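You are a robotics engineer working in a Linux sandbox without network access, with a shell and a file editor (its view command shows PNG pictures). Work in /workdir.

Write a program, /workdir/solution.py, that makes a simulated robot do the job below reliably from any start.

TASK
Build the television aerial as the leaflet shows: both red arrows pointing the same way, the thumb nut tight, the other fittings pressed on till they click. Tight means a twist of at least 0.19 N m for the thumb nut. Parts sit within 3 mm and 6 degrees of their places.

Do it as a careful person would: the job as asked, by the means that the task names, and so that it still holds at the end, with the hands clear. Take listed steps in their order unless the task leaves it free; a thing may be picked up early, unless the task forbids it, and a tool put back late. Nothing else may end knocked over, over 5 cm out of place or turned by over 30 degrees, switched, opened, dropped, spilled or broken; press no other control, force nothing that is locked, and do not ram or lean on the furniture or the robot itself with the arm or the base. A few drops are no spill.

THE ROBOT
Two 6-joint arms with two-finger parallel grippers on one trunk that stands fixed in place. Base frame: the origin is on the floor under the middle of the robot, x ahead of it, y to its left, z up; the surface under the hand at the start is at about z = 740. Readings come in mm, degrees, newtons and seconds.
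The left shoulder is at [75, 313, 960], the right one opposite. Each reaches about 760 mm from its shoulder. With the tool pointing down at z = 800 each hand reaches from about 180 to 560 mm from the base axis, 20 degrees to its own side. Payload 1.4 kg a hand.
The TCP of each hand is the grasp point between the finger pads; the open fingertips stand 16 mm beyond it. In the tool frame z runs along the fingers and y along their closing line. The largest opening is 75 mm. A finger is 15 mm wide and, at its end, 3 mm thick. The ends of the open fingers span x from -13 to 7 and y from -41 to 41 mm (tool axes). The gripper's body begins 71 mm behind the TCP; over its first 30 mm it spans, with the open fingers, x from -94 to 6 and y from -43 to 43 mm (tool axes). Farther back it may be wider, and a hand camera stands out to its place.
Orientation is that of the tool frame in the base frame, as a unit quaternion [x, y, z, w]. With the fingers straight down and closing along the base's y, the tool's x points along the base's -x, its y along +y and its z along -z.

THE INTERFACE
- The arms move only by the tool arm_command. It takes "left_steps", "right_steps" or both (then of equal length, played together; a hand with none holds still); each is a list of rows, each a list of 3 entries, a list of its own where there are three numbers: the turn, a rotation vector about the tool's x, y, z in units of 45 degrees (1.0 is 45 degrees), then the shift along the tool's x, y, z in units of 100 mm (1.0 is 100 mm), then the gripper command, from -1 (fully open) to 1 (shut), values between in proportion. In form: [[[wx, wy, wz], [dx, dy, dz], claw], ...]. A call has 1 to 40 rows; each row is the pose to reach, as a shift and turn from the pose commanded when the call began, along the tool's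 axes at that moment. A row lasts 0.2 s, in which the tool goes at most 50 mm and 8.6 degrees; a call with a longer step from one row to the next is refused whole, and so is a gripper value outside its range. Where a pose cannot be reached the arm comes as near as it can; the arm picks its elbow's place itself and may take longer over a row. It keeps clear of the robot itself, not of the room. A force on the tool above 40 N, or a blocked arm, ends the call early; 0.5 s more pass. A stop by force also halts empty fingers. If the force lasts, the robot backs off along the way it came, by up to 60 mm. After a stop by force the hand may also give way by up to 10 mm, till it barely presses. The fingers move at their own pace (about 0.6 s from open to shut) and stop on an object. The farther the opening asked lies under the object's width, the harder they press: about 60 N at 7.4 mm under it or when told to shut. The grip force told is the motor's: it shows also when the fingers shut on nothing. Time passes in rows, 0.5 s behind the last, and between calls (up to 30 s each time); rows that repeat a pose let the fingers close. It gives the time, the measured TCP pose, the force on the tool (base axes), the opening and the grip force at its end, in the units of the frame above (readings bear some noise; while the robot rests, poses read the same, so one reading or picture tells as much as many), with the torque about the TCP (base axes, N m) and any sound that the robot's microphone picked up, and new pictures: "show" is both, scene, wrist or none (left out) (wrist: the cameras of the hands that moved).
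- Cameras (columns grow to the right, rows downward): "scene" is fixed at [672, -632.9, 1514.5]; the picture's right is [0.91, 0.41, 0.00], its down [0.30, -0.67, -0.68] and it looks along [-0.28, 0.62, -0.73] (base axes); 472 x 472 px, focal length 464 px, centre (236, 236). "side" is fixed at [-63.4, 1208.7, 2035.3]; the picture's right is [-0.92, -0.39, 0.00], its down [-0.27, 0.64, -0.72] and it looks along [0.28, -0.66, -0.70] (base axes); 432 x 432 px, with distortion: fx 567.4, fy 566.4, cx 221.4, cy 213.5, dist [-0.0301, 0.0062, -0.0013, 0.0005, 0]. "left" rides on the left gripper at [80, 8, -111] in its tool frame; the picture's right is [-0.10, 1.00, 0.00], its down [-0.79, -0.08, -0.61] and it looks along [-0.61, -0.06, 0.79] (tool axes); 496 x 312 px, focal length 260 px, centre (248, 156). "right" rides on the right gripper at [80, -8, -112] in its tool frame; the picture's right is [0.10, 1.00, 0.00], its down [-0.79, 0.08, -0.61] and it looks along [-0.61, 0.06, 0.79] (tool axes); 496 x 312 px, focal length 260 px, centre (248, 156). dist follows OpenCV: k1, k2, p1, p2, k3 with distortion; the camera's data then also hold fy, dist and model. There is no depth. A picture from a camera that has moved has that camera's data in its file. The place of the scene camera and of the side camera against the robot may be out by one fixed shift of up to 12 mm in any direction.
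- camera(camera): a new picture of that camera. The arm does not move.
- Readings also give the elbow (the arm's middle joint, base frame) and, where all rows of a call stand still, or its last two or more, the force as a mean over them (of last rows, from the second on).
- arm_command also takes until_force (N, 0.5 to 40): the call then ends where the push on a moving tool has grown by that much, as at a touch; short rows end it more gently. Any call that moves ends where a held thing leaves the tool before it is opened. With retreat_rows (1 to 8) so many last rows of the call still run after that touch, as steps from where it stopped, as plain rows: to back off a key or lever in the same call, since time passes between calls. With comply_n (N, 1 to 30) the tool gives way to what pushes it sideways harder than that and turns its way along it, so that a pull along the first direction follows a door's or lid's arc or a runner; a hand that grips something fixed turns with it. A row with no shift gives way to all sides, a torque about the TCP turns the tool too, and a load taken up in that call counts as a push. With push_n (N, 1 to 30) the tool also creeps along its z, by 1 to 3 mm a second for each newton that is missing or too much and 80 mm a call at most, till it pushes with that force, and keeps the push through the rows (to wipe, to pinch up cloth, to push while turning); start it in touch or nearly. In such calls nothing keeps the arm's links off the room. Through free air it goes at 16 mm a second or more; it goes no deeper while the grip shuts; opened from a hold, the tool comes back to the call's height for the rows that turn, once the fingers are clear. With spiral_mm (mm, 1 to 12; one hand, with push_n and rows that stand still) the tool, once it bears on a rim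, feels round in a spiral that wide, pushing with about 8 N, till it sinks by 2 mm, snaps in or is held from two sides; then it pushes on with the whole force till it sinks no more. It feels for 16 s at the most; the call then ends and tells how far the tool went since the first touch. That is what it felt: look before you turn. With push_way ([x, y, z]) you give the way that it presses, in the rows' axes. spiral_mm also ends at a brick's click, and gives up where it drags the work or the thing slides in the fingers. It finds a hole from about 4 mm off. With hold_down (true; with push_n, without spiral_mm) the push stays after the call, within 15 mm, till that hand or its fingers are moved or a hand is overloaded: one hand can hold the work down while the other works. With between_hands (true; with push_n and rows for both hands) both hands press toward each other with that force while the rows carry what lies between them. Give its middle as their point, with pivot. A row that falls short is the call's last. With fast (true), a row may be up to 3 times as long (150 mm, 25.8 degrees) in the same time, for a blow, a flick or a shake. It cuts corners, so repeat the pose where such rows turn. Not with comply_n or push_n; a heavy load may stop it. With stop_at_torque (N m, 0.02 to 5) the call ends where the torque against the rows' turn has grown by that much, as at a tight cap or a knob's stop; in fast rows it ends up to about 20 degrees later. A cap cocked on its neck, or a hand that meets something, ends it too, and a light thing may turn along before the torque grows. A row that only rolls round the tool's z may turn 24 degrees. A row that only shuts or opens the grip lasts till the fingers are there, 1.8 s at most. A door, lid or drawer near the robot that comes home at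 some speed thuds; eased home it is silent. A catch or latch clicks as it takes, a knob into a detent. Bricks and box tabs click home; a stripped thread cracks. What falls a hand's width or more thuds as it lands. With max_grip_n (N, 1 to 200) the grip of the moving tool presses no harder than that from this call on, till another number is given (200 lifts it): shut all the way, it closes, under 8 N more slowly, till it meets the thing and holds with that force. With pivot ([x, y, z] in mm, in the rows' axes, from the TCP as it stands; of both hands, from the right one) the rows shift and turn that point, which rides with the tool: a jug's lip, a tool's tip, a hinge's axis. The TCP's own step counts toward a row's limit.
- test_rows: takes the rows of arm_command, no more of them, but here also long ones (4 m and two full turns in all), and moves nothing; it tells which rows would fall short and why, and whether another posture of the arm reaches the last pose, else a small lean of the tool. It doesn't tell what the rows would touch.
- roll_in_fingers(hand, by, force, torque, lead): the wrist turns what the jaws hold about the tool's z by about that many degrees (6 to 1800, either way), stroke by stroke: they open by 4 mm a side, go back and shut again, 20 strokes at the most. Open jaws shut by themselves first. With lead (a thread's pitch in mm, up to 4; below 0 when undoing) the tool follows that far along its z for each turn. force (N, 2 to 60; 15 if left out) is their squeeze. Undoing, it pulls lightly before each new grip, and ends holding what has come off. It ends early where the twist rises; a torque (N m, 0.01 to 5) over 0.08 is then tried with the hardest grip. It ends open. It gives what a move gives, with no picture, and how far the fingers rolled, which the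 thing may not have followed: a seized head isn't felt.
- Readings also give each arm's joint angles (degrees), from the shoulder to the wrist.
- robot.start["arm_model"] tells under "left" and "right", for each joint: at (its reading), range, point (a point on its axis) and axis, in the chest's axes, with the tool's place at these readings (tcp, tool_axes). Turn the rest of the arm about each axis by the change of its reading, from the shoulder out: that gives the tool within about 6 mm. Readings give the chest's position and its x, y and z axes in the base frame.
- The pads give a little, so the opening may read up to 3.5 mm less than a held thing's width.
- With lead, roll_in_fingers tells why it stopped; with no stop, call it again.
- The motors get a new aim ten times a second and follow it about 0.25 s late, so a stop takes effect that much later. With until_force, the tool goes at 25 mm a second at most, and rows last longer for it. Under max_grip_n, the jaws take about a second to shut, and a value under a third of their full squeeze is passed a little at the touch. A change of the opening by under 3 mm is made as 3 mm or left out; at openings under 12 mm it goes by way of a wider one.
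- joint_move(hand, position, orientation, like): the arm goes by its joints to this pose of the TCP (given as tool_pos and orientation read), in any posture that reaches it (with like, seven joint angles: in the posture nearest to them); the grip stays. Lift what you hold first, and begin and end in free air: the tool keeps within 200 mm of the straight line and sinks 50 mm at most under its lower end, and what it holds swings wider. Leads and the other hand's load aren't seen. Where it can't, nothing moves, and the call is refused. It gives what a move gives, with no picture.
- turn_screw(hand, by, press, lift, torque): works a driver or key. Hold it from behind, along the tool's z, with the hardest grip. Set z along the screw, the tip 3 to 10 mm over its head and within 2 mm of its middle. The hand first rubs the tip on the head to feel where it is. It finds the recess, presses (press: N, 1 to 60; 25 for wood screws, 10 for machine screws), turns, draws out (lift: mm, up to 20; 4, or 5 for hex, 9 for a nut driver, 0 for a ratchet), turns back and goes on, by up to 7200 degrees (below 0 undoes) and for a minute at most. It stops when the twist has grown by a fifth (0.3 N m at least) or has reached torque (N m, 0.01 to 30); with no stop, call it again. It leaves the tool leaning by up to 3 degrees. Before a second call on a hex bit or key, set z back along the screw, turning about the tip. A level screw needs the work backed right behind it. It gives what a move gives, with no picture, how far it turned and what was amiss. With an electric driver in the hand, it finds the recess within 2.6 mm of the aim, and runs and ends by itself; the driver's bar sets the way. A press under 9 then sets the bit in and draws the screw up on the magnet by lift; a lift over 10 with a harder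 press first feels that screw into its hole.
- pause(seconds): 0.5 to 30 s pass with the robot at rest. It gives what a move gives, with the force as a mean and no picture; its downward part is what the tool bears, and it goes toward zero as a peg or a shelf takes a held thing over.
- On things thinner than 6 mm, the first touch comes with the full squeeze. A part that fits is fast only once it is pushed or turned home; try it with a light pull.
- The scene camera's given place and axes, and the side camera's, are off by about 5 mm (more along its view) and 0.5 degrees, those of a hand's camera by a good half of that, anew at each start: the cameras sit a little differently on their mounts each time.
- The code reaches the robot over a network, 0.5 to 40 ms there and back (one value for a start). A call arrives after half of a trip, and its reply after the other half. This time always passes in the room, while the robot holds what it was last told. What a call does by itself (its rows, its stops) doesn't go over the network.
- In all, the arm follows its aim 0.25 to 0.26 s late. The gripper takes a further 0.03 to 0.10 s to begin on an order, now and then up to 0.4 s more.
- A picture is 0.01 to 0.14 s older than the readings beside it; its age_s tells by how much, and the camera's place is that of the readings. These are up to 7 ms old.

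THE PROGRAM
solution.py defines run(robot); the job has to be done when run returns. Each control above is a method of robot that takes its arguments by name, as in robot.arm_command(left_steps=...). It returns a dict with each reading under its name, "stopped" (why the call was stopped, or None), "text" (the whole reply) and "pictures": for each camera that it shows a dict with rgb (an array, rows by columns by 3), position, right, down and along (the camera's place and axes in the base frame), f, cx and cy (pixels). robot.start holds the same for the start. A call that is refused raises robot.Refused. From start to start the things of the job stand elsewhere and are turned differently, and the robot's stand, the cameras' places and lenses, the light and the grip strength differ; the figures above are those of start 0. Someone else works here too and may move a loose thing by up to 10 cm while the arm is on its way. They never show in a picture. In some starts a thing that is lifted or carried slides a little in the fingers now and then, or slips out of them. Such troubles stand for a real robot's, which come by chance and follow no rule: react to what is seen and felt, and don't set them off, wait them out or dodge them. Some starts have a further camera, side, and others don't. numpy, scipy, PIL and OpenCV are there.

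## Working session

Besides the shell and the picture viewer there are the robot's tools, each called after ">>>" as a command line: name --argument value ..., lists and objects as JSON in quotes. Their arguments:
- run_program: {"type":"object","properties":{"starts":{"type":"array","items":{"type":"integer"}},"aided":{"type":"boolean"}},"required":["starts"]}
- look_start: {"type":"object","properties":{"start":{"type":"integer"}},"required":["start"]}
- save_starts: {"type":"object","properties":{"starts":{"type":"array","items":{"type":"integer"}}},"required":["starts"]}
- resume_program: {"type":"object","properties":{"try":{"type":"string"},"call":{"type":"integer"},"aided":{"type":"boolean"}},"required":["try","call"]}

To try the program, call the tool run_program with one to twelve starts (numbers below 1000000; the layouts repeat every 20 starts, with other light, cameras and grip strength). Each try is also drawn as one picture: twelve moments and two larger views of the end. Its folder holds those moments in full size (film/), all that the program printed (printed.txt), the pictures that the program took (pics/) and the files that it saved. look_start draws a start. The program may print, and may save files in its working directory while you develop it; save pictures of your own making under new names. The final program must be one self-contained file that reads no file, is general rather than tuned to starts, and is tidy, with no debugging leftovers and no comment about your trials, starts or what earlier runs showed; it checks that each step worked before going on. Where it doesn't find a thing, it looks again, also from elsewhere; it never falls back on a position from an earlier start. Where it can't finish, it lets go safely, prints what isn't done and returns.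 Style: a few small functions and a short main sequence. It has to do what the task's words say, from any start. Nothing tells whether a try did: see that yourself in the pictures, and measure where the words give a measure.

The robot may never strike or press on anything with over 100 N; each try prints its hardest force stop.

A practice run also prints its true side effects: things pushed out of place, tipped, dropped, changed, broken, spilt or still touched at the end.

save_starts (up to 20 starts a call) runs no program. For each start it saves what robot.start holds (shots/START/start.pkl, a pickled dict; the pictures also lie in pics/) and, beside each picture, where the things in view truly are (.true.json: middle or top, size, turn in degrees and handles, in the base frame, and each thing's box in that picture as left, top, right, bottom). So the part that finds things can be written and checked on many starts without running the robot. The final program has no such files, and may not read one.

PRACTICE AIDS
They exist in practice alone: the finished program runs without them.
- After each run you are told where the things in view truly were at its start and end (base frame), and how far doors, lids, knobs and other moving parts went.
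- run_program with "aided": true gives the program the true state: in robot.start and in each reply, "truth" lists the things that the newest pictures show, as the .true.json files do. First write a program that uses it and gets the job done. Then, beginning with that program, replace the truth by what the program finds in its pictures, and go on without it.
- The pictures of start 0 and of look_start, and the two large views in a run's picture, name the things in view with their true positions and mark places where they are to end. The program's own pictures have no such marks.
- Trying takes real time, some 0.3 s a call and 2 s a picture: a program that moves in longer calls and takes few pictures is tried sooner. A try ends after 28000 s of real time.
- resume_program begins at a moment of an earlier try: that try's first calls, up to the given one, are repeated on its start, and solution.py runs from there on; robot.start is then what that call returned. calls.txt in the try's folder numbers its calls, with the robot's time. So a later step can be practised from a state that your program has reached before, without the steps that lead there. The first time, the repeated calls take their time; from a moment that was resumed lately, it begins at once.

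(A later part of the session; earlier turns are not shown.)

```bash
cd /workdir; cat src/80_*.py src/82_*.py src/84_*.py src/86_*.py src/89_*.py
```

```text
# ---------------------------------------------------------------- planning a move

BACK_OFF = 45
LEG = 60
TIPS, REST_OF_HAND = [0, 3], [1, 2, 4, 5, 6, 7, 8, 9]


def strain(arm, G):
    """A price for tool poses that are slanted or near the joints' limits."""
    Q = arm.solve(G)
    spare, slant = arm.leeway(Q), np.degrees(np.arccos(np.clip(-G[..., 2, 2], -1, 1)))
    return np.where(spare < 6, np.inf, np.maximum(0, 22 - spare) * 1.5 + np.maximum(0, 60 - Q[..., 2]) / 2 + slant ** 2 / 150)


def fitting(world, arm, G, width, boxes, rise):
    """The price of the hand's want of room in a pose, and the opening that suits there."""
    Q = arm.solve(np.array([G, G @ shift(0, 0, -BACK_OFF), shift(0, 0, rise) @ G]))
    if arm.leeway(Q).min() < 4:
        return np.inf, None
    options = [(np.inf, None)]
    for spare in (16, 11, 7):
        hand = hand_bodies(width + spare)
        tips = separation(apply(G, hand[TIPS]), boxes)
        sides = min(separation(apply(G @ shift(0, 0, -4), hand[TIPS]), boxes), tips + 4)
        room = min(world.room(arm, q, hand[REST_OF_HAND], boxes) for q in Q)
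        if tips > 0 and room > 2.5:
            options.append((5 * max(0, 4 - sides) + 2 * max(0, 14 - room) + 1.5 * (16 - spare), width + spare))
        if options[-1][0] < 7 or room < -4 or tips < -5:
            break
    return min(options, key=lambda option: option[0])


class Floor:
    """A map of how far each place of the table is from the things on it and from its bounds."""

    def __init__(self, world, boxes, margin=(0, 0)):
        self.low = world.area[0] - 40
        self.points = grid(self.low, world.area[1] + 120)
        inside = (self.points[..., :2] > world.area[0]) & (self.points[..., :2] < world.area[1] + margin)
        free = inside.all(-1).astype('u1')
        for box in boxes:
            cv2.fillConvexPoly(free, cv2.convexHull(np.rint((box[:, 1::-1] - self.low[::-1]) / CELL).astype('i4')), 0)
        self.map = cv2.distanceTransform(free, cv2.DIST_L2, 5) * CELL - CELL / 2

    def room(self, points):
        k = np.clip(np.rint((points[..., :2] - self.low) / CELL).astype(int), 0, np.subtract(self.map.shape, 1))
        return self.map[k[..., 0], k[..., 1]]


def free_spots(world, part):
    """Places, well apart, where the table or a board is flat and free."""
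    boxes = world.boxes([other for other in world.known() if other is not part])
    low = boxes[:, :, 2].max(1) < BOARD + 6
    floor = Floor(world, boxes[~low])
    floor.points[..., 2] = world.ground(floor.points)
    size = min(norm((part.body - part.middle)[0, :2]), 25) + 12
    rough = cv2.morphologyEx(floor.points[..., 2], cv2.MORPH_GRADIENT, np.ones((2 * int(size / CELL) + 1,) * 2)) > 1
    rough |= Floor(world, boxes[low & (boxes[:, :, 2].min(1) > TABLE + 4)]).map < size
    reach = np.min([np.abs(norm(floor.points[..., :2] - shoulder(hand)[:2]) - 330) for hand in SIDE], 0)
    score = np.minimum(floor.map, 70) - reach / 6 - norm(floor.points - world.middle(part)) / 20
    score[rough | (floor.map < size)] = -np.inf
    for _ in range(16):
        spot = floor.points[np.unravel_index(score.argmax(), score.shape)]
        if score.max() > -np.inf:
            yield spot
        score[norm(floor.points - spot) < 55] = -np.inf


def waystations(world, part):
    """Poses in which a part may be set down to be taken anew."""
    rests = part.rests if abs(world.where(part)[2, 2]) < .9 or world.where(part)[2, 2] < 0 else part.rests[:1]
    return [shift(spot) @ turn(Z, yaw) @ rest for spot in free_spots(world, part) for rest in rests
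            for yaw in range(0, 360 // len(part.turns) if abs(rest[2, 2]) > .9 else 360, 30)]


class Leg:
    """One move of a part: the arm, its grip, the openings at both ends and the pose that the part is left in."""

    def __init__(self, arm, grip, width, openings, target, settled):
        self.arm, self.grip, self.width, self.openings = arm, grip, width, openings
        self.target, self.settled = target, settled


class Planner:
    """Finds the cheapest moves that take a part from the first of some poses to the second, by way of the
    others. Prices are kept for taking and leaving, by pose, arm, turn of the part and grip.
    They hold the arm's strain at first; the room for the hand is added where it matters."""

    def __init__(self, world, part, poses):
        self.world, self.part = world, part
        self.boxes = [world.obstacles(arm, [part]) for arm in world.arms]
        own = as_boxes(part.shape.boxes)
        self.ways = [way for way in part.ways if separation(apply(way[0], hand_bodies(way[1] + 7)[REST_OF_HAND]), own) > 1]
        self.grips = np.array([way[0] for way in self.ways])
        tips = np.array([0, part.tip, -part.tip] if part.tip else [0])
        self.options = np.array([M @ shift(part.middle) @ turn(Y, tip) @ shift(-part.middle) for tip in tips for M in part.turns])
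        self.poses = np.array(poses)[:, None] @ self.options
        lowest = (self.poses[:, :, 2, :3] @ part.body.T).min(-1) + self.poses[:, :, 2, 3]
        self.poses[2:, len(part.turns):, 2, 3] += (lowest[:, :1] - lowest)[2:, len(part.turns):]
        G = self.poses[:, :, None] @ self.grips
        clear = (G[..., 2, :3] @ hand_bodies(30)[[2, 6, 9], :].reshape(-1, 3).T).min(-1) + G[..., 2, 3] > TABLE + 3
        prices = np.full((len(poses), len(world.arms)) + G.shape[1:3], np.inf)
        for k, arm in enumerate(world.arms):
            prices[:, k][clear] = strain(arm, G[clear]) + (np.inf if arm.load not in (None, part) else 0)
        tipped = np.repeat(tips != 0, len(part.turns))[:, None]
        self.prices = np.array([np.where(tipped, np.inf, prices), prices + 15 * tipped])
        self.prices[1, 0] = self.prices[0, 1] = np.inf
        self.prices[1, 1, :, len(part.turns):] = np.inf
        self.openings, self.free = {}, {0, 1}

    def cheapest(self):
        """The cheapest moves by the prices as they stand, as indices of their takings and leavings."""
        take, leave = self.prices.min(3)
        take = take + [way[2] + LEG for way in self.ways]
        onward = [np.where(np.arange(len(take)) == 1, 0, np.inf)]
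        for _ in range(4):
            held = (leave + onward[-1][:, None, None]).min(0)
            onward.append(np.minimum(onward[0], (take + held).min((1, 2))))
        pose, steps = 0, []
        while pose != 1 and onward[-1][pose] < np.inf:
            onward.pop()
            ends = leave + onward[-1][:, None, None]
            arm, way = np.unravel_index((take[pose] + ends.min(0)).argmin(), take[pose].shape)
            for side, pose in enumerate((pose, ends[:, arm, way].argmin())):
                steps.append((side, pose, arm, self.prices[side, pose, arm, :, way].argmin(), way))
        return steps

    def check(self, step):
        side, pose, arm, option, way = step
        if pose not in self.free:
            self.free.add(pose)
            if separation(apply(shift(1.5 * Z) @ self.poses[pose, 0], self.part.shape.boxes), self.boxes[arm]) < 1:
                self.prices[:, pose] = np.inf
                return
        price, self.openings[step] = fitting(self.world, self.world.arms[arm], self.poses[pose, option] @ self.grips[way],
                                             self.ways[way][1], self.boxes[arm], 20 + self.part.depth * (pose < 2))
        self.prices[step] += price

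    def solve(self):
        """The first of the cheapest moves and the price of them all."""
        for _ in range(2500):
            steps = self.cheapest()
            if not steps:
                break
            open_steps = [step for step in steps if step not in self.openings]
            if open_steps:
                self.check(min(open_steps, key=lambda step: step[1]))
                continue
            (_, _, arm, turned, way), (_, pose, _, option, _) = steps[:2]
            back = inv(self.options[turned])
            return (Leg(self.world.arms[arm], self.options[turned] @ self.grips[way], self.ways[way][1],
                        [self.openings[step] for step in steps[:2]], self.poses[pose, option] @ back,
                        None if pose == 1 else self.poses[pose, option % len(self.part.turns)] @ back),
                    sum(self.prices[step] + (self.ways[step[4]][2] + LEG) / 2 for step in steps))
        return None, np.inf


def plan(world, part):
    """The next move of a part on the way to its seat."""
    ends = [world.where(part), world.where(part.base) @ part.seat]
    leg, price = Planner(world, part, ends).solve()
    if price > 2 * LEG + 20:
        leg = Planner(world, part, ends + waystations(world, part)).solve()[0] or leg
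    if leg is None:
        raise Trouble('no way was found to move the %s' % part.name)
    return leg


# ---------------------------------------------------------------- taking and placing

ASIDE = ((0, 0), (0, 0), (2, 0), (-2, 0), (0, 2), (0, -2), (2.5, 2.5), (-2.5, -2.5), (2.5, -2.5), (-2.5, 2.5))


def see(world, arm, *parts, least=.45):
    """Takes in the hand's newest picture, which has to show some parts where they are thought to be."""
    view = picture(world, arm)
    for part in parts:
        quality, n = world.track(view, part, least)
        if n and quality <= least:
            quality, n = world.track(view, part, least + .1, 3)
            if quality <= least + .1:
                raise Astray(part)
    return view


class Astray(Trouble):
    """A part isn't where it was thought to be."""

    def __init__(self, part):
        super().__init__("the %s isn't where it was" % part.name)
        self.part = part


def grasp(world, arm, part, grip, width, opening):
    """Comes down on a part under the camera's eye and shuts the fingers on it."""
    planned = world.where(part)
    arm.set_opening(opening)
    travel(world, arm, planned @ grip @ shift(0, 0, -BACK_OFF), show=True)
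    see(world, arm, *part.lineage()[::-1])
    if apart(planned, world.where(part))[0] > 15:
        raise Astray(part)
    arm.line(world.where(part) @ grip @ shift(0, 0, -16), show=True)
    see(world, arm, *part.lineage()[::-1])
    arm.line(world.where(part) @ grip @ shift(0, 0, -10), 4)
    arm.line(world.where(part) @ grip, 3, free=False)
    arm.open(0)
    if not -4.5 < arm.width - width < 2.5:
        arm.open(opening)
        arm.line(arm.tool @ shift(0, 0, -BACK_OFF), free=False)
        raise Trouble('the fingers have missed the %s' % part.name)


def take_hold(world, arm, part, grip):
    """Books a part as held, centred between the fingers and square to them."""
    pose = inv(arm.tool) @ world.where(part)
    seen = apply(pose @ grip, PAD)
    pose = shift(seen * [1, 0, 1]) @ aligning(pose[:3, :3] @ grip[:3, 1], Y) @ shift(-seen) @ pose
    world.put(part, pose, spread(1, .3, 1, 1, 2.5, 1, about=inv(pose) @ shift(PAD)), arm)
    arm.load, arm.held = part, arm.width


def see_load(world, arm, *others):
    """Takes in a picture of the held part, which may have slid down in the fingers, and of other parts."""
    part = arm.load
    view, pad = see(world, arm, *others), inv(part.pose) @ shift(PAD)
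    down = pad @ aligning(Z, unit(-arm.tool[2, :3] * [1, 0, 1]))
    world.loosen(part, spread(.15, .05, .15, .1, .3, .1, about=pad))
    before, results = world.snapshot(), []
    for favour, slid, swung in ((1.12, 0, 0), (1, 5, 0), (1, 5, 12), (1, 5, -12), (1, 5, 28), (1, 5, -28)):
        world.loosen(part, spread(slid / 5, 0, slid, slid / 5, 2 * slid, slid / 5, about=down))
        part.pose = part.pose @ pad @ turn(Y, swung) @ inv(pad)
        results.append((favour * world.track(view, part, .4)[0], world.snapshot()))
        world.go_back(before)
        if len(results) > 1 and max(result[0] for result in results) > .7:
            break
    world.go_back(max(results, key=lambda result: result[0])[1])


def pick_up(world, part, leg):
    arm = leg.arm
    grasp(world, arm, part, leg.grip, leg.width, leg.openings[0])
    take_hold(world, arm, part, leg.grip)
    arm.line(shift(0, 0, 10) @ arm.tool, 4, free=False)
    arm.line(shift(0, 0, 12 + part.depth) @ arm.tool, 10, show=True)
    see_load(world, arm)


def let_go(world, arm, opening, pose, covariance, holder=None):
    """Opens the fingers and draws the hand back."""
    part, arm.load = arm.load, None
    world.put(part, pose, covariance, holder)
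    arm.open(opening)
    arm.line(arm.tool @ shift(0, 0, -BACK_OFF), 8, free=False, show=True)


def set_down(world, part, leg):
    """Leaves the held part on the table or a board."""
    arm = leg.arm
    travel(world, arm, shift(0, 0, 25) @ leg.target @ inv(part.pose), show=True)
    see_load(world, arm)
    arm.line(shift(0, 0, 6) @ leg.target @ inv(part.pose), 6)
    arm.line(shift(0, 0, -1.5) @ leg.target @ inv(part.pose), 2, free=False)
    arm.bear(-1.5 * Z, PAD)
    let_go(world, arm, leg.openings[1], leg.settled, spread(2, 2, 1, 1, 1, 3))


def seat_of(world, part):
    """The pose on its seat that is nearest to the one that a part has."""
    now = world.where(part)
    seat = min(world.where(part.base) @ part.seat @ part.turns, key=lambda M: apart(M, now)[1])
    return seat @ turn(Z, yaw_of(inv(seat) @ now)) if len(part.turns) > 2 else seat


def height(world, part):
    """How far a part stands over its seat."""
    return (inv(world.where(part.base) @ part.seat) @ world.where(part))[2, 3]


def carry_to(world, part, goal, pace, **options):
    """Moves a held part straight to a pose that is given in the frame of its base."""
    return part.holder.line(world.where(part.base) @ goal @ inv(part.pose), pace, **options)


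def miss(world, part, goal):
    return gap(world.where(part.base) @ goal, world.where(part))


def hover(world, part, goal):
    """Brings a held part to a pose in free air, guided by pictures of it and its base."""
    arm = part.holder
    for _ in range(3):
        carry_to(world, part, goal @ shift(2 * Z), 6, show=True)
        see_load(world, arm, *part.base.lineage()[::-1])
        if norm(miss(world, part, goal @ shift(2 * Z)) * [1, 1, 1, 70, 70, 70]) < 4:
            break
    for _ in range(4):
        arm.target = arm.q
        carry_to(world, part, goal, 2)
        if norm(miss(world, part, goal)[:2]) < .6:
            break


def stir(world, part, goal, size, rows=36):
    """Rubs the held part slowly round on a rim, rocking it a little, so that it finds its way in."""
    poses = []
    for k in range(rows):
        radius, way = size * min(.4 + k / 20, 1, (rows - 1 - k) / 10), np.array([np.cos(k * .5), np.sin(k * .5), 0])
        poses.append(world.where(part.base) @ goal @ shift(radius * way) @ turn(np.cross(Z, way), radius * .5))
    part.holder.glide(*[(1, pose @ inv(part.pose)) for pose in poses], free=False)


def enter(world, part, seat):
    """Lowers the held part till it is on its way onto the seat. Where it lands on the rim,
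    that tells its true height; it is rubbed round there, lifted and tried again a little aside."""
    def inside():
        return height(world, part) < part.depth - 2

    arm = part.holder
    for aside, size in zip(ASIDE, itertools.cycle((3, 4, 5))):
        goal = shift(*aside, 0) @ seat
        hover(world, part, goal @ shift(0, 0, part.depth + 3))
        arm.sounds.clear()
        carry_to(world, part, goal @ shift(0, 0, part.depth - 4), 1.2, free=False)
        if not inside():
            world.touch(part, height(world, part) - part.depth)
            stir(world, part, goal @ shift(0, 0, part.depth - 3.3), size)
        if inside():
            return carry_to(world, part, seat @ shift(0, 0, -2.5), 2, free=False)
        world.loosen(world.parts['foot'], spread(.3, .3, 0, 0, 0, .3))
        arm.line(shift(4 * Z) @ arm.tool, 3, free=False)
    raise Trouble("the %s doesn't go in" % part.name)


def arrive(world, part, seat):
    """Carries the held part to over its seat; the boom has to pass the mast's screw first."""
    arm, top = part.holder, part.depth + 14 * (part.name == 'boom')
    travel(world, arm, world.where(part.base) @ seat @ shift(0, 0, top + 22) @ inv(part.pose), show=True)
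    see_load(world, arm, *part.base.lineage()[::-1])
    if top > part.depth:
        hover(world, part, seat @ shift(0, 0, top + 3))


def press_home(world, part):
    """Presses harder and harder till the part clicks; a part without a catch is pressed lightly."""
    arm = part.holder
    for force in (8, 11, 13, 15, 17, 19, 22, 26) if part.force else (3, 5):
        if force > max(part.force, 5) or arm.sounds:
            break
        arm.bear(-force * Z, part.pose[:3, 3])
    clicked = bool(arm.sounds)
    arm.relax()
    return clicked or not part.force


def fit_on(world, part, leg):
    """Puts the held part on its seat, lets go and looks whether it sits."""
    arm = leg.arm
    seat = inv(world.where(part.base)) @ leg.target
    arrive(world, part, seat)
    enter(world, part, seat)
    home = press_home(world, part)
    world.loosen(world.parts['foot'], spread(.5, .5, 0, 0, 0, .3))
    if not home:
        raise Trouble("the %s doesn't click" % part.name)
    let_go(world, arm, leg.openings[1], seat, spread(.4, .4, 1.5, .7, .7, 1), part.base)
    see(world, arm, *part.lineage()[::-1])
    if height(world, part) > 2.5:
        raise Trouble("the %s doesn't sit" % part.name)


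# ---------------------------------------------------------------- bringing the foot within reach

LIFT = 10.0
FOOT_OUTLINE = np.array([between(shift(a), shift(b), t)[:3, 3] * size for size in (1, .7, .35)
                         for a, b in zip(rect(204, 124, 0, r=32), np.roll(rect(204, 124, 0, r=32), -1, 0))
                         for t in np.arange(0, 1, 9 / max(norm(b - a), 9))])


def standing(places):
    """Poses on the table from rows of x, y and turn."""
    x, y, yaw = np.moveaxis(places, -1, 0)
    c, s, o = np.cos(np.radians(yaw)), np.sin(np.radians(yaw)), 0 * x
    return np.moveaxis(np.array([[c, -s, o, x], [s, c, o, y], [o, o, o + 1, o + TABLE], [o, o, o, o + 1]]), (0, 1), (-2, -1))


def foot_room(floor, places):
    poses = standing(places)
    return floor.room(FOOT_OUTLINE @ np.swapaxes(poses[..., :3, :3], -1, -2) + poses[..., None, :3, 3]).min(-1)


def foot_price(world, floor, places):
    """How ill some places of the foot suit the steps that are to come."""
    boom = world.parts['boom']
    price = norm((places - (300, 15, 90)) * (1, .8, .8)) + 10 * np.maximum(0, 16 - foot_room(floor, places))
    if not boom.holder:
        ways = np.array([way[0] for way in boom.ways])
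        seats = standing(places) @ world.parts['mast'].seat @ boom.seat
        moves = [strain(arm, boom.pose @ ways) + strain(arm, seats[:, None] @ ways) for arm in world.arms]
        price += np.minimum(np.min(moves, (0, 2)), 200)
    return price


def foot_path(floor, start, goal):
    """Places along which the foot can be slid: straight to a spot with room, round, and straight on."""
    paths = []
    for x, y, turns in itertools.product(np.arange(-20, 201, 20), np.arange(-120, 121, 20), (0, -1)):
        swing = (goal[2] - start[2]) % 360 + 360 * turns
        via, end = goal[:2] + (x, y), start[2] + swing
        corners = np.array([start, [*via, start[2]], [*via, end], [*goal[:2], end]])
        paths.append(np.concatenate([np.linspace(a, b, 16) for a, b in zip(corners, corners[1:])]))
        if not x and not y:
            paths.append(np.linspace(start, corners[-1], 48))
    paths = np.array(paths)
    room = np.array([foot_room(floor, path) for path in paths])
    need = np.minimum(14, np.minimum(room[:, :1] + np.arange(48), room[:, -1:] + np.arange(48)[::-1]) - 3)
    steps = np.diff(paths, axis=1)
    price = (norm(steps).sum(1) + (np.abs(steps[..., 2]) * paths[:, 1:, 0]).sum(1) / 150
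             + 40 * np.maximum(0, need - room).max(1))
    path = paths[price.argmin()]
    along = np.r_[0, np.cumsum(norm(np.diff(path, axis=0) * (1, 1, 2)))]
    return np.transpose([np.interp(np.linspace(0, along[-1], int(along[-1] / 8) + 2), along, column) for column in path.T])


def plan_slide(world, path):
    """The arm and the grip on the mast that take the foot farthest along a path, and how far that is."""
    foot, mast = world.parts['foot'], world.parts['mast']
    low = [way for z in (48, 70) for yaw, width in ((0, 15.6), (90, 24.6)) for way in grips((0, 0, z), yaw, width, range(40, 81, 10), 15)]
    ways = [(M @ grip, width, price) for grip, width, price in mast.ways + low for M in mast.turns if grip[2, 2] < -.1]
    G = (standing(path) @ mast.pose)[:, None] @ np.array([way[0] for way in ways])
    options = []
    for arm in world.arms:
        prices, jumps = strain(arm, G), np.abs(np.diff(arm.solve(G), axis=0)).max(-1) > 30
        prices[1:][jumps] = np.inf
        prices = np.maximum.accumulate(prices) + [way[2] for way in ways] - 5 * np.arange(len(path))[:, None]
        prices[-1] -= 40
        options += [(prices[:, k].min(), arm, k, prices[:, k].argmin()) for k in range(len(ways))]
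    best = (np.inf, None)
    for price, arm, k, end in sorted(options, key=lambda option: option[0]):
        if price >= best[0] or not end:
            continue
        if separation(apply(ways[k][0], hand_bodies(ways[k][1] + 7)[REST_OF_HAND]), as_boxes(mast.shape.boxes)) < 1:
            continue
        boxes = world.obstacles(arm, world.group(foot))
        extra, opening = fitting(world, arm, G[0, k], ways[k][1], world.obstacles(arm, [mast]), 0)
        if opening:
            for n in [*range(3, end, 3), end]:
                if fitting(world, arm, G[n, k], ways[k][1], boxes, 0)[0] > 20:
                    price, end = price + 5 * (end - n + 3) + 40, n - 3
                    break
        if opening and end > 0 and price + extra < best[0]:
            best = (price + extra, (arm, *ways[k][:2], opening, end))
    return best[1]


def slide_foot(world, path, arm, grip, width, opening):
    """Slides the foot along a path by the mast, with most of its weight on the hand."""
    foot, mast = world.parts['foot'], world.parts['mast']
    grasp(world, arm, mast, grip, width, opening)
    hold, centre = inv(foot.pose) @ arm.tool, apply(inv(arm.tool), world.middle(mast))
    arm.bear(LIFT * Z, centre, rows=5)
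    poses = standing(np.r_[path[1:], path[-1:], path[-1:]]) @ inv(standing(path[0])) @ foot.pose
    arm.follow(arm.solve(poses @ hold), free=False, push=LIFT * Z, point=centre)
    arm.bear(-2 * Z, centre, rows=5)
    arm.relax()
    pose = arm.tool @ inv(hold)
    pose = shift(*pose[:2, 3], foot.pose[2, 3]) @ turn(Z, yaw_of(pose) - yaw_of(foot.pose)) @ frame(foot.pose[:3, :3])
    world.put(foot, pose, spread(5, 5, .7, .3, .3, 3))
    arm.open(opening)
    arm.line(arm.tool @ shift(0, 0, -BACK_OFF), 8, free=False, show=True)
    see(world, arm, foot, mast)


def bring_foot(world):
    """Moves the foot near, and turns it so that each end of the boom comes to the arm that has its parts."""
    foot = world.parts['foot']
    boom = world.parts['boom']
    boxes = world.boxes([part for part in world.known() if foot not in part.lineage()])
    if not boom.holder:
        boxes = np.r_[boxes, apply(boom.pose, [cuboid((-40, -22, 0), (40, 22, 9))])]
    floor = Floor(world, boxes, (45, 0))
    places = np.array(list(itertools.product(np.arange(290, 560, 7), np.arange(-60, 150, 10), np.arange(60, 121, 6))), float)
    places = places[foot_room(floor, places) > 10]
    if not len(places):
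        return
    prices = foot_price(world, floor, places)
    for _ in range(6):
        here = np.array([*foot.pose[:2, 3], yaw_of(foot.pose)])
        if foot_price(world, floor, here[None])[0] < prices.min() + 45:
            return
        path = foot_path(floor, here, places[prices.argmin()])
        way = plan_slide(world, path)
        if way is None:
            return
        slide_foot(world, path[:way[-1] + 1], *way[:-1])


# ---------------------------------------------------------------- the thumb nut

PITCH = 1.0
TWIST = .33


def stroke(world, arm, nut):
    """The widest turn, clockwise from above, that the hand has room for on the nut: a grip and its two ends."""
    seat, boxes, yaws = world.where(nut.base) @ nut.seat, world.obstacles(arm, [nut]), np.arange(360, -360, -8)
    turned, best = seat @ np.array([turn(Z, yaw) for yaw in yaws]), (0, None, 0, 0)
    for grip, width, price in nut.ways[:5]:
        Q = arm.solve(turned @ grip)
        good = (arm.leeway(Q) > 7) & (np.abs(np.diff(Q, axis=0, prepend=Q[:1])).max(1) < 30)
        good[good] = [world.room(arm, q, hand_bodies(width + 10)[REST_OF_HAND], boxes) > 5 for q in Q[good]]
        run = 0
        for yaw, ok in zip(yaws, good):
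            run = (run + 1) * ok
            if run * (1 - abs(grip[0, 2]) * .8) > best[0]:
                best = (run * (1 - abs(grip[0, 2]) * .8), grip, yaw + 8 * (run - 1), yaw)
    return best


# ---------------------------------------------------------------- the job

def put_on(world, part):
    """Takes a part from where it is to its seat, setting it down on the way if one move won't do."""
    while True:
        locate(world, part)
        leg = plan(world, part)
        pick_up(world, part, leg)
        if leg.settled is None:
            return fit_on(world, part, leg)
        set_down(world, part, leg)
```

```bash
cd /workdir; cat exp/common.py exp/dbg.py exp/r1.py; cat exp/e7.py; cat mk lg rp par; cat /tmp/p.py; ls; ls tools exp
```

```text
import pickle
NAMES={'aerial foot':'foot','aerial boom':'boom','aerial mast':'mast','dipole lid':'lid','gain knob':'knob','loop dipole':'dipole','reflector grid':'reflector','thick washer':'washer','thumb nut':'nut'}
def truths(reply):
    out={}
    for t in reply.get('truth') or []:
        n=NAMES.get(t['name'])
        if 'director' in t['name']: n={v:k for k,v in ROD_LENGTHS.items()}[int(round(t['size'][1]))]
        if n: out[n]=t
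    return out
def truth_pose(n,t):
    M=shift(*t['centre'][:2],t['foot_top_z'][0])@turn(Z,t['yaw'])
    if n=='boom': M=M@shift(-3,0,0)
    return M
LOG=[]
def keep(view,tag,**k):
    a=view.arm
    LOG.append(dict(rgb=view.rgb,f=view.f,cx=view.centre[0]+.5,cy=view.centre[1]+.5,hand=a.hand,read=a.read.copy(),q=a.q.copy(),mount=a.mount.copy(),camera=view.camera.copy(),width=a.width,tag=tag,truth=truths(a.reply),t=a.reply['t'],**k))
def dump(): pickle.dump(LOG,open('log.pkl','wb'))
np.set_printoptions(precision=2,suppress=True,linewidth=170)
def aided_start(robot,views=6):
    w=World(robot); th=truths(robot.start)
    for a in w.arms:
        v=w.picture(a); print('mount',w.find_mount(v))
    for n,t in th.items(): w.put(w.parts[n],truth_pose(n,t),spread(.4,.4,.2,.05,.05,.4) if n=='foot' else spread(1.5,1.5,.3,.3,.3,1))
    foot=w.parts['foot']
    for a in w.arms:
        travel(w,a,rest(a.hand))
    for a in w.arms:
        dirs=[]
        for k in range(views):
            v=look_at(w,a,foot.pose[:3,3]+[0,0,30],260 if k<2 else 200,dirs,room=35 if k<2 else 20)
            if k<3: w.find_mount(v)
            q=w.track(v,foot); keep(v,'foot',quality=q)
        print(a.hand,q,a.errors[1],a.origin)
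        travel(w,a,rest(a.hand))
    return w,th
CALLS=[]
_call=Arm.call
def _logged(self,rows,show=None,**o):
    r=_call(self,rows,show,**o); h=self.hand
    CALLS.append(dict(hand=h,cmd=inverse(h,self.command),read=self.read.copy(),F=np.array(r[h+'_ft_force']),T=np.array(r[h+'_torque']),t=r['t'],n=len(rows),o=o,stopped=r['stopped'],way=self.way.copy(),width=self.width,joints=r.get(h+'_joint angles'),text=[l for l in r['text'].split('\n') if not l.startswith(('t:','left_','right_','chest','truth'))]))
    return r
Arm.call=_logged
def dump(): pickle.dump(LOG,open('log.pkl','wb')); pickle.dump(CALLS,open('calls.pkl','wb'))
import glob
def save(w,tag='',**more):
    t=max(a.reply['t'] for a in w.arms)
    ref=lambda v:('@arm',v.hand) if isinstance(v,Arm) else ('@part',v.name) if isinstance(v,Part) else v
    S=dict(P=w.P,more=more,tag=tag,arms=[{k:ref(v) for k,v in vars(a).items() if k not in('robot','reply')} for a in w.arms],
           parts={n:{k:ref(v) for k,v in vars(p).items() if k not in('shape','ways','turns','middle')} for n,p in w.parts.items()},
           world={k:v for k,v in vars(w).items() if k not in('robot','arms','parts','P','views')})
    pickle.dump(S,open('state_%.1f.pkl'%t,'wb')); print('SAVED',tag,'%.1f'%t)
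def restore(robot):
    fs=sorted(glob.glob('/workdir/runs/*/state_%.1f.pkl'%robot.start['t']))
    if not fs: return None
    S=pickle.load(open(fs[-1],'rb')); w=World(robot); w.P=S['P']; print('RESTORED',fs[-1],S['tag'])
    A={a.hand:a for a in w.arms}
    un=lambda v:(A if v[0]=='@arm' else w.parts)[v[1]] if isinstance(v,tuple) and len(v)==2 and isinstance(v[0],str) and v[0][:1]=='@' else v
    for a,d in zip(w.arms,S['arms']): vars(a).update({k:un(v) for k,v in d.items()})
    for n,d in S['parts'].items(): vars(w.parts[n]).update({k:un(v) for k,v in d.items()})
    vars(w).update(S['world']); w.more=S['more']
    return w
import time,traceback
W=[None]
def now(): return max(a.reply['t'] for a in W[0].arms)
D=np.array([1,1,1,57.3,57.3,57.3])
OUT=[]
def say(*a):
    OUT.append(' '.join(map(str,('%6.1f'%now(),*a))))
    if globals().get('LOUD'): print(OUT[-1],flush=True)
TAPE=[]
class Recorder:
    def __init__(s,robot): s.robot=robot; s.start=robot.start; s.Refused=robot.Refused; s.note('start',{},robot.start)
    def note(s,name,k,r):
        c=dict(r); c['pictures']={n:{**p,'rgb':cv2.imencode('.png',p['rgb'])[1]} for n,p in (r.get('pictures') or {}).items() if n in SIDE}
        TAPE.append((name,k,c)); return r
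    def __getattr__(s,name): return lambda **k:s.note(name,k,getattr(s.robot,name)(**k))
def dump():
    if globals().get('LOUD'): return
    pickle.dump(TAPE,open('tape.pkl','wb')); open('log.txt','w').write('\n'.join(OUT)+'\n')
    pickle.dump([{**r,'rgb':cv2.imencode('.png',r['rgb'])[1]} for r in LOG],open('log.pkl','wb'))
TH={}
_take=Arm.take
def _tk(self,reply):
    TH.update(truths(reply)); r=_take(self,reply)
    x=[l for l in reply['text'].split('\n') if l.startswith('heard')]
    if W[0] and (reply.get('stopped') or x or 'out of reach' in reply['text']): say('   !',self.hand,reply.get('stopped'),x,'out of reach' in reply['text'],self.force,self.width)
    return r
Arm.take=_tk
def centre(w,p):
    B=p.shape.boxes.reshape(-1,3); return apply(w.where(p),(B.min(0)+B.max(0))/2)
def tru(n):
    t=TH.get(n); return t and 'T(%d %d %d y%d t%d z%d)'%(*t['centre'],t['yaw'],t['tilt'],t['foot_top_z'][0])
def est(w,p):
    if p not in w.known(): return p.name+':none'
    M=w.where(p); return '%s(%d %d %d y%d t%d)'%(p.name,*np.rint(centre(w,p)),round(yaw_of(M)),round(np.degrees(np.arccos(np.clip(M[2,2],-1,1)))))
def wrap(name,after=None,before=None):
    f=globals()[name]
    def g(*a,**k):
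        if before: before(*a,**k)
        t=time.process_time(); r=f(*a,**k); g.cpu=time.process_time()-t
        if after: after(r,*a,**k)
        return r
    globals()[name]=g
QS=[]
_track=World.track
def _tr(self,view,part,*a,**k):
    r=_track(self,view,part,*a,**k); QS.append((part.name[:4],r[0])); return r
World.track=_tr
_pic=World.picture
def _pc(self,arm):
    v=_pic(self,arm); QS.clear(); keep(v,'',poses={p.name:self.where(p) for p in self.known()},white=arm.white); return v
World.picture=_pc
def stamp():
    w=W[0]
    if LOG and w:
        a=w.arms[LOG[-1]['hand']=='right']; LOG[-1].update(after={p.name:w.where(p) for p in w.known()},cam2=a.tool@a.mount,mount=a.mount)
_c2=Arm.call
def _call2(self,*a,**k):
    if LOG and 'after' not in LOG[-1]: stamp()
    return _c2(self,*a,**k)
Arm.call=_call2
def qs(): return '#%d '%(len(LOG)-1)+' '.join('%s%.2f'%q for q in dict(QS).items() if q[1] and q[0] not in('fitt','rod '))
def err(w,p): return gap(seat_of(w,p),w.where(p))*D
wrap('survey',lambda r,w:say('survey',*[est(w,p) for p in w.parts.values()]))
wrap('examine',lambda r,w,p:say('examine',r,est(w,p),tru(p.name),'#%d'%(len(LOG)-1)))
wrap('plan',lambda r,w,p:say('plan',p.name,r.arm.hand,'final' if r.settled is None else ('stage',r.target[:3,3],round(r.settled[2,2],1)),r.width,r.openings,r.arm.solve(w.where(p)@r.grip).round(),r.arm.solve(r.target@r.grip).round(),'cpu%.1f'%plan.cpu))
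wrap('see',lambda r,w,a,*p,**k:p and not a.load and say('  see',qs()))
wrap('see_load',lambda r,w,a,*p:say('  load',qs(),gap(a.grip0,a.load.pose)*D,a.width))
wrap('take_hold',lambda r,w,a,p,g:(setattr(a,'grip0',p.pose),say('  hold',a.width,a.force,gap(inv(g),p.pose)*D)))
def rel(w,p):
    B=w.parts['boom'] if p.base.name in('boom','dipole') else w.parts['foot']; b=B.name
    if p.name not in TH or b not in TH: return ''
    return 'estErr',(centre(w,p)-centre(w,B)-np.subtract(TH[p.name]['centre'],TH[b]['centre'])).round(1)
_sl=see_load
def see_load(w,a,*o):
    _sl(w,a,*o)
    if o: OUT[-1]+=' '+str(rel(w,a.load)[1:])
wrap('hover',lambda r,w,p,g:say('  above',miss(w,p,g)*D,(p.holder.target-p.holder.q)))
wrap('stir',lambda r,w,p,*x:say('  stirred',err(w,p),p.holder.force))
_touch=World.touch
def _tc(w,p,e):
    a=err(w,p); _touch(w,p,e); say('  rim',a[:3],'->',err(w,p)[:3],p.holder.force)
World.touch=_tc
if globals().get('LOUD'):
    _fo=Arm.follow; Arm.follow=lambda *a,**k:_fo(*a,**k) or True
wrap('enter',lambda r,w,p,*a:say('  entered',err(w,p),p.holder.force))
wrap('press_home',lambda r,w,p:say('  pressed',r,err(w,p)))
wrap('fit_on',lambda r,w,p,l:say('SITS',est(w,p),tru(p.name),err(w,p)))
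wrap('slide_foot',lambda r,w,path,a,g,*x:say('slid',a.hand,path[0],path[-1],'slant%d'%np.degrees(np.arccos(-g[2,2])),est(w,w.parts['foot']),tru('foot')))
def save(w,tag=''):
    S=dict(P=w.P,area=w.area,fence=w.fence,tag=tag,TH=TH,arms=[{k:v for k,v in vars(a).items() if k not in('robot','reply','view','load')} for a in w.arms],
           parts={n:(p.pose,p.last,getattr(p.holder,'name',None)) for n,p in w.parts.items()})
    say('SAVED',tag,'call',len(TAPE)-1)
    if not globals().get('LOUD'): pickle.dump(S,open('state_%.1f.pkl'%now(),'wb'))
def load_state(w,f):
    S=pickle.load(open(f,'rb')); w.P,w.area,w.fence=S['P'],S['area'],S['fence']; TH.update(S['TH'])
    for a,d in zip(w.arms,S['arms']): vars(a).update(d)
    for n,(pose,last,h) in S['parts'].items(): p=w.parts[n]; p.pose,p.last,p.holder=pose,last,h and w.parts[h]
    return S['tag']
def restore(robot):
    w=W[0]=World(robot if globals().get('LOUD') else Recorder(robot)); fs=sorted(glob.glob('/workdir/runs/*/state_%.1f.pkl'%robot.start['t']))
    fs=[f for f in fs if pickle.load(open(f,'rb')).get('key')==robot.start['left_tool_pos']+robot.start['right_tool_pos'] or abs(np.subtract(pickle.load(open(f,'rb'))['arms'][1]['read'],w.arms[1].read)).max()<.3]
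    return w,(load_state(w,fs[-1]) if fs else None)
def run(robot):
    try:
        w,tag=restore(robot); K=w.parts
        steps=[('survey',lambda:survey(w)),('mast',lambda:put_on(w,K['mast'])),('foot',lambda:bring_foot(w)),('knob',lambda:put_on(w,K['knob'])),('boom',lambda:put_on(w,K['boom'])),('foot2',lambda:bring_foot(w)),('washer',lambda:put_on(w,K['washer']))]
        names=[s[0] for s in steps]
        for n,f in steps[names.index(tag)+1 if tag else 0:]: f(); save(w,n)
    except Exception as e: say(''.join(l for l in traceback.format_exc().splitlines(True) if '^^' not in l)); print(repr(e))
    finally: dump()
def run(robot):
    try:
        w=restore(robot); L,R=w.arms; K=w.parts; nut=K['nut']; a=R; S=w.more['S']; grip=inv(nut.pose)
        z=gap(S,w.where(nut))[2]+1; yaw=0
        G=lambda z,yaw:S@shift(0,0,z)@turn(Z,yaw)@grip
        ys=[y for y in range(40,-300,-2) if abs(a.solve(G(z,y))[5])<106 and y>-230]; y0,y1=ys[0],ys[-1]; print(y0,y1,min(leeway(a.solve(G(z,y))) for y in ys))
        tz=lambda:a.reply['right_torque'][2]
        for k in range(16):
            n=int((yaw-y1)/8)+1
            ok=a.follow(a.solve(np.array([G(z-(3 if k<2 else 1),y) for y in np.linspace(yaw,y1,n+1)])),free=False,stop_at_torque=.12,show=True,max_grip_n=15)
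            P=gap(S,a.tool@inv(grip))*D; P=inv(S)@a.tool@inv(grip)
            print(k,a.reply['t'],ok,P[:3,3],round(yaw_of(P)),tz(),a.force,a.width,a.sounds,tr(a,'nut'),tr(a,'foot'),CALLS[-2]['text'] if not ok else '',CALLS[-2]['T'] if not ok else '')
            z=(truths(a.reply)['nut']['foot_top_z'][0]-874.6) if 'nut' in truths(a.reply) else z
            if not ok: break
            a.relax(); a.open(35); a.follow(a.solve(np.array([G(z,y) for y in np.r_[np.linspace(y1,y0,28),y0]]))); yaw=y0
            a.claw=1; a.stay(max_grip_n=15)
        a.relax(); save(w,'snug',S=S,grip=grip)
    finally: dump()
#!/bin/bash
# mk [exp]: builds solution.py
cd /workdir
if [ -n "$1" ]; then cat src/[1-8]*.py exp/common.py $(for e in "$@"; do echo exp/$e.py; done) > solution.py; else cat src/*.py > solution.py; fi
python -c "import ast;ast.parse(open('solution.py').read())"
#!/bin/bash
# lg start [tail]
d=$(ls -d /workdir/runs/*_start$1 | tail -1); echo "== $d"; grep -v "^ *[0-9.]* survey" $d/log.txt | grep -v '^  File\|^    [a-z~]\|^Traceback' | tail -${2:-1000} | sed 's/  */ /g; s/\[ /[/g' | cut -c1-${3:-190}
#!/bin/bash
# rp pattern starts... : replays
p=$1; shift; export OMP_NUM_THREADS=1 OPENBLAS_NUM_THREADS=1
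printf '%s\n' "$@" | xargs -P2 -I{} sh -c "python /workdir/tools/replay.py \$(echo {} | tr @ ' ') > /tmp/rp_{}.txt 2>&1"
for s in "$@"; do echo "== $s"; grep "$p\|END\|Error\|Trouble" /tmp/rp_$s.txt | grep -v '^  File\|^    [a-z~]' | sed 's/  */ /g; s/\[ /[/g' | cut -c1-${W:-150}; done
#!/bin/bash
# par script args... : splits args over two processes
export OMP_NUM_THREADS=1 OPENBLAS_NUM_THREADS=1
s=$1; shift; a=(); b=(); k=0; for x in "$@"; do if ((k++%2)); then b+=($x); else a+=($x); fi; done
python $s ${a[@]} > /tmp/o1 2>&1 & python $s ${b[@]} > /tmp/o2 2>&1; wait; cat /tmp/o1 /tmp/o2
exec(open('/workdir/tools/lib.py').read())
import sys,time
def truth_world(s):
    th=all_truth(records(s)); w=World(Fake(0,s)); K=w.parts
    for a in w.arms: a.read=rest(a.hand); a.errors*=0
    for n,t in th.items():
        M=truth_pose(n,t)
        if t['tilt']:
            M=turn(Z,t['yaw'])@turn(Y,t['tilt'])@shift(-K[n].middle); M=shift(t['centre'])@M
            M[2,3]+=t['foot_top_z'][0]-apply(M,K[n].body)[:,2].min()
        w.put(K[n],M,np.eye(6))
    w.put(K['fittings board'],shift(*th['mast']['centre'][:2],740)@turn(Z,th['reflector']['yaw'])@shift(55,-80.3,0),np.eye(6))
    up=[n for n in ROD_LENGTHS if n in th and not th[n]['tilt']]; slot=dict(blue=-126,yellow=-84,red=-42,purple=0,green=42,orange=84,white=126)
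    n=up[0]; w.put(K['rod board'],shift(*th[n]['centre'][:2],740)@turn(Z,np.median([th[k]['yaw'] for k in up]))@shift(-slot[n],0,0),np.eye(6))
    mark_out(w); return w,th
def slide_foot(world,path,arm,grip,width,opening):
    world.parts['foot'].pose=standing(path[-1]); out.append('%s%d(%d,%d,%d)'%(arm.hand[0].upper(),np.degrees(np.arccos(-grip[2,2])),*path[-1]))
if __name__=='__main__':
  for s in map(int,sys.argv[1:]):
    w,th=truth_world(s); K=w.parts; out=[]; t0=time.time()
    for n in ['mast','foot','knob','boom','foot','washer','nut','dipole','reflector','lid',*ROD_LENGTHS]:
        p=K[n]
        if n=='foot': bring_foot(w); continue
        if p.pose is None: continue
        txt=''
        for k in range(5):
            try: leg=plan(w,p)
            except Trouble: txt+='FAIL'; break
            sl=lambda M:np.degrees(np.arccos(-(M@leg.grip)[2,2]))
            txt+='%s%d>%d%s'%(leg.arm.hand[0].upper(),sl(p.pose),sl(leg.target),'y' if leg.width==20 else '')
            if leg.settled is None: break
            p.pose=leg.settled; txt+='(%d,%d)'%tuple(p.pose[:2,3])
        p.pose,p.holder=p.seat,p.base; out.append(n[:3]+':'+txt)
    print(s%20,'%ds'%(time.time()-t0),*out,flush=True)
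exp
lg
mk
par
pics
rp
runs
shots
solution.py
src
start0
tools
v
exp:
common.py
d2.py
data.py
dbg.py
dith.py
e1.py
e2.py
e3.py
e4.py
e5.py
e6.py
e7.py
e8.py
e9.py
fric.py
k.py
r1.py
self.py
t1.py
t2.py
t3.py

tools:
armfit.py
base.py
cal.py
crop.py
ed.py
ekf.py
fb.py
fing.py
kin.py
lib.py
models.py
mont.py
ortho.py
replay.py
show.py
stiff.py
tab.py
tab2.py
vis.py
```

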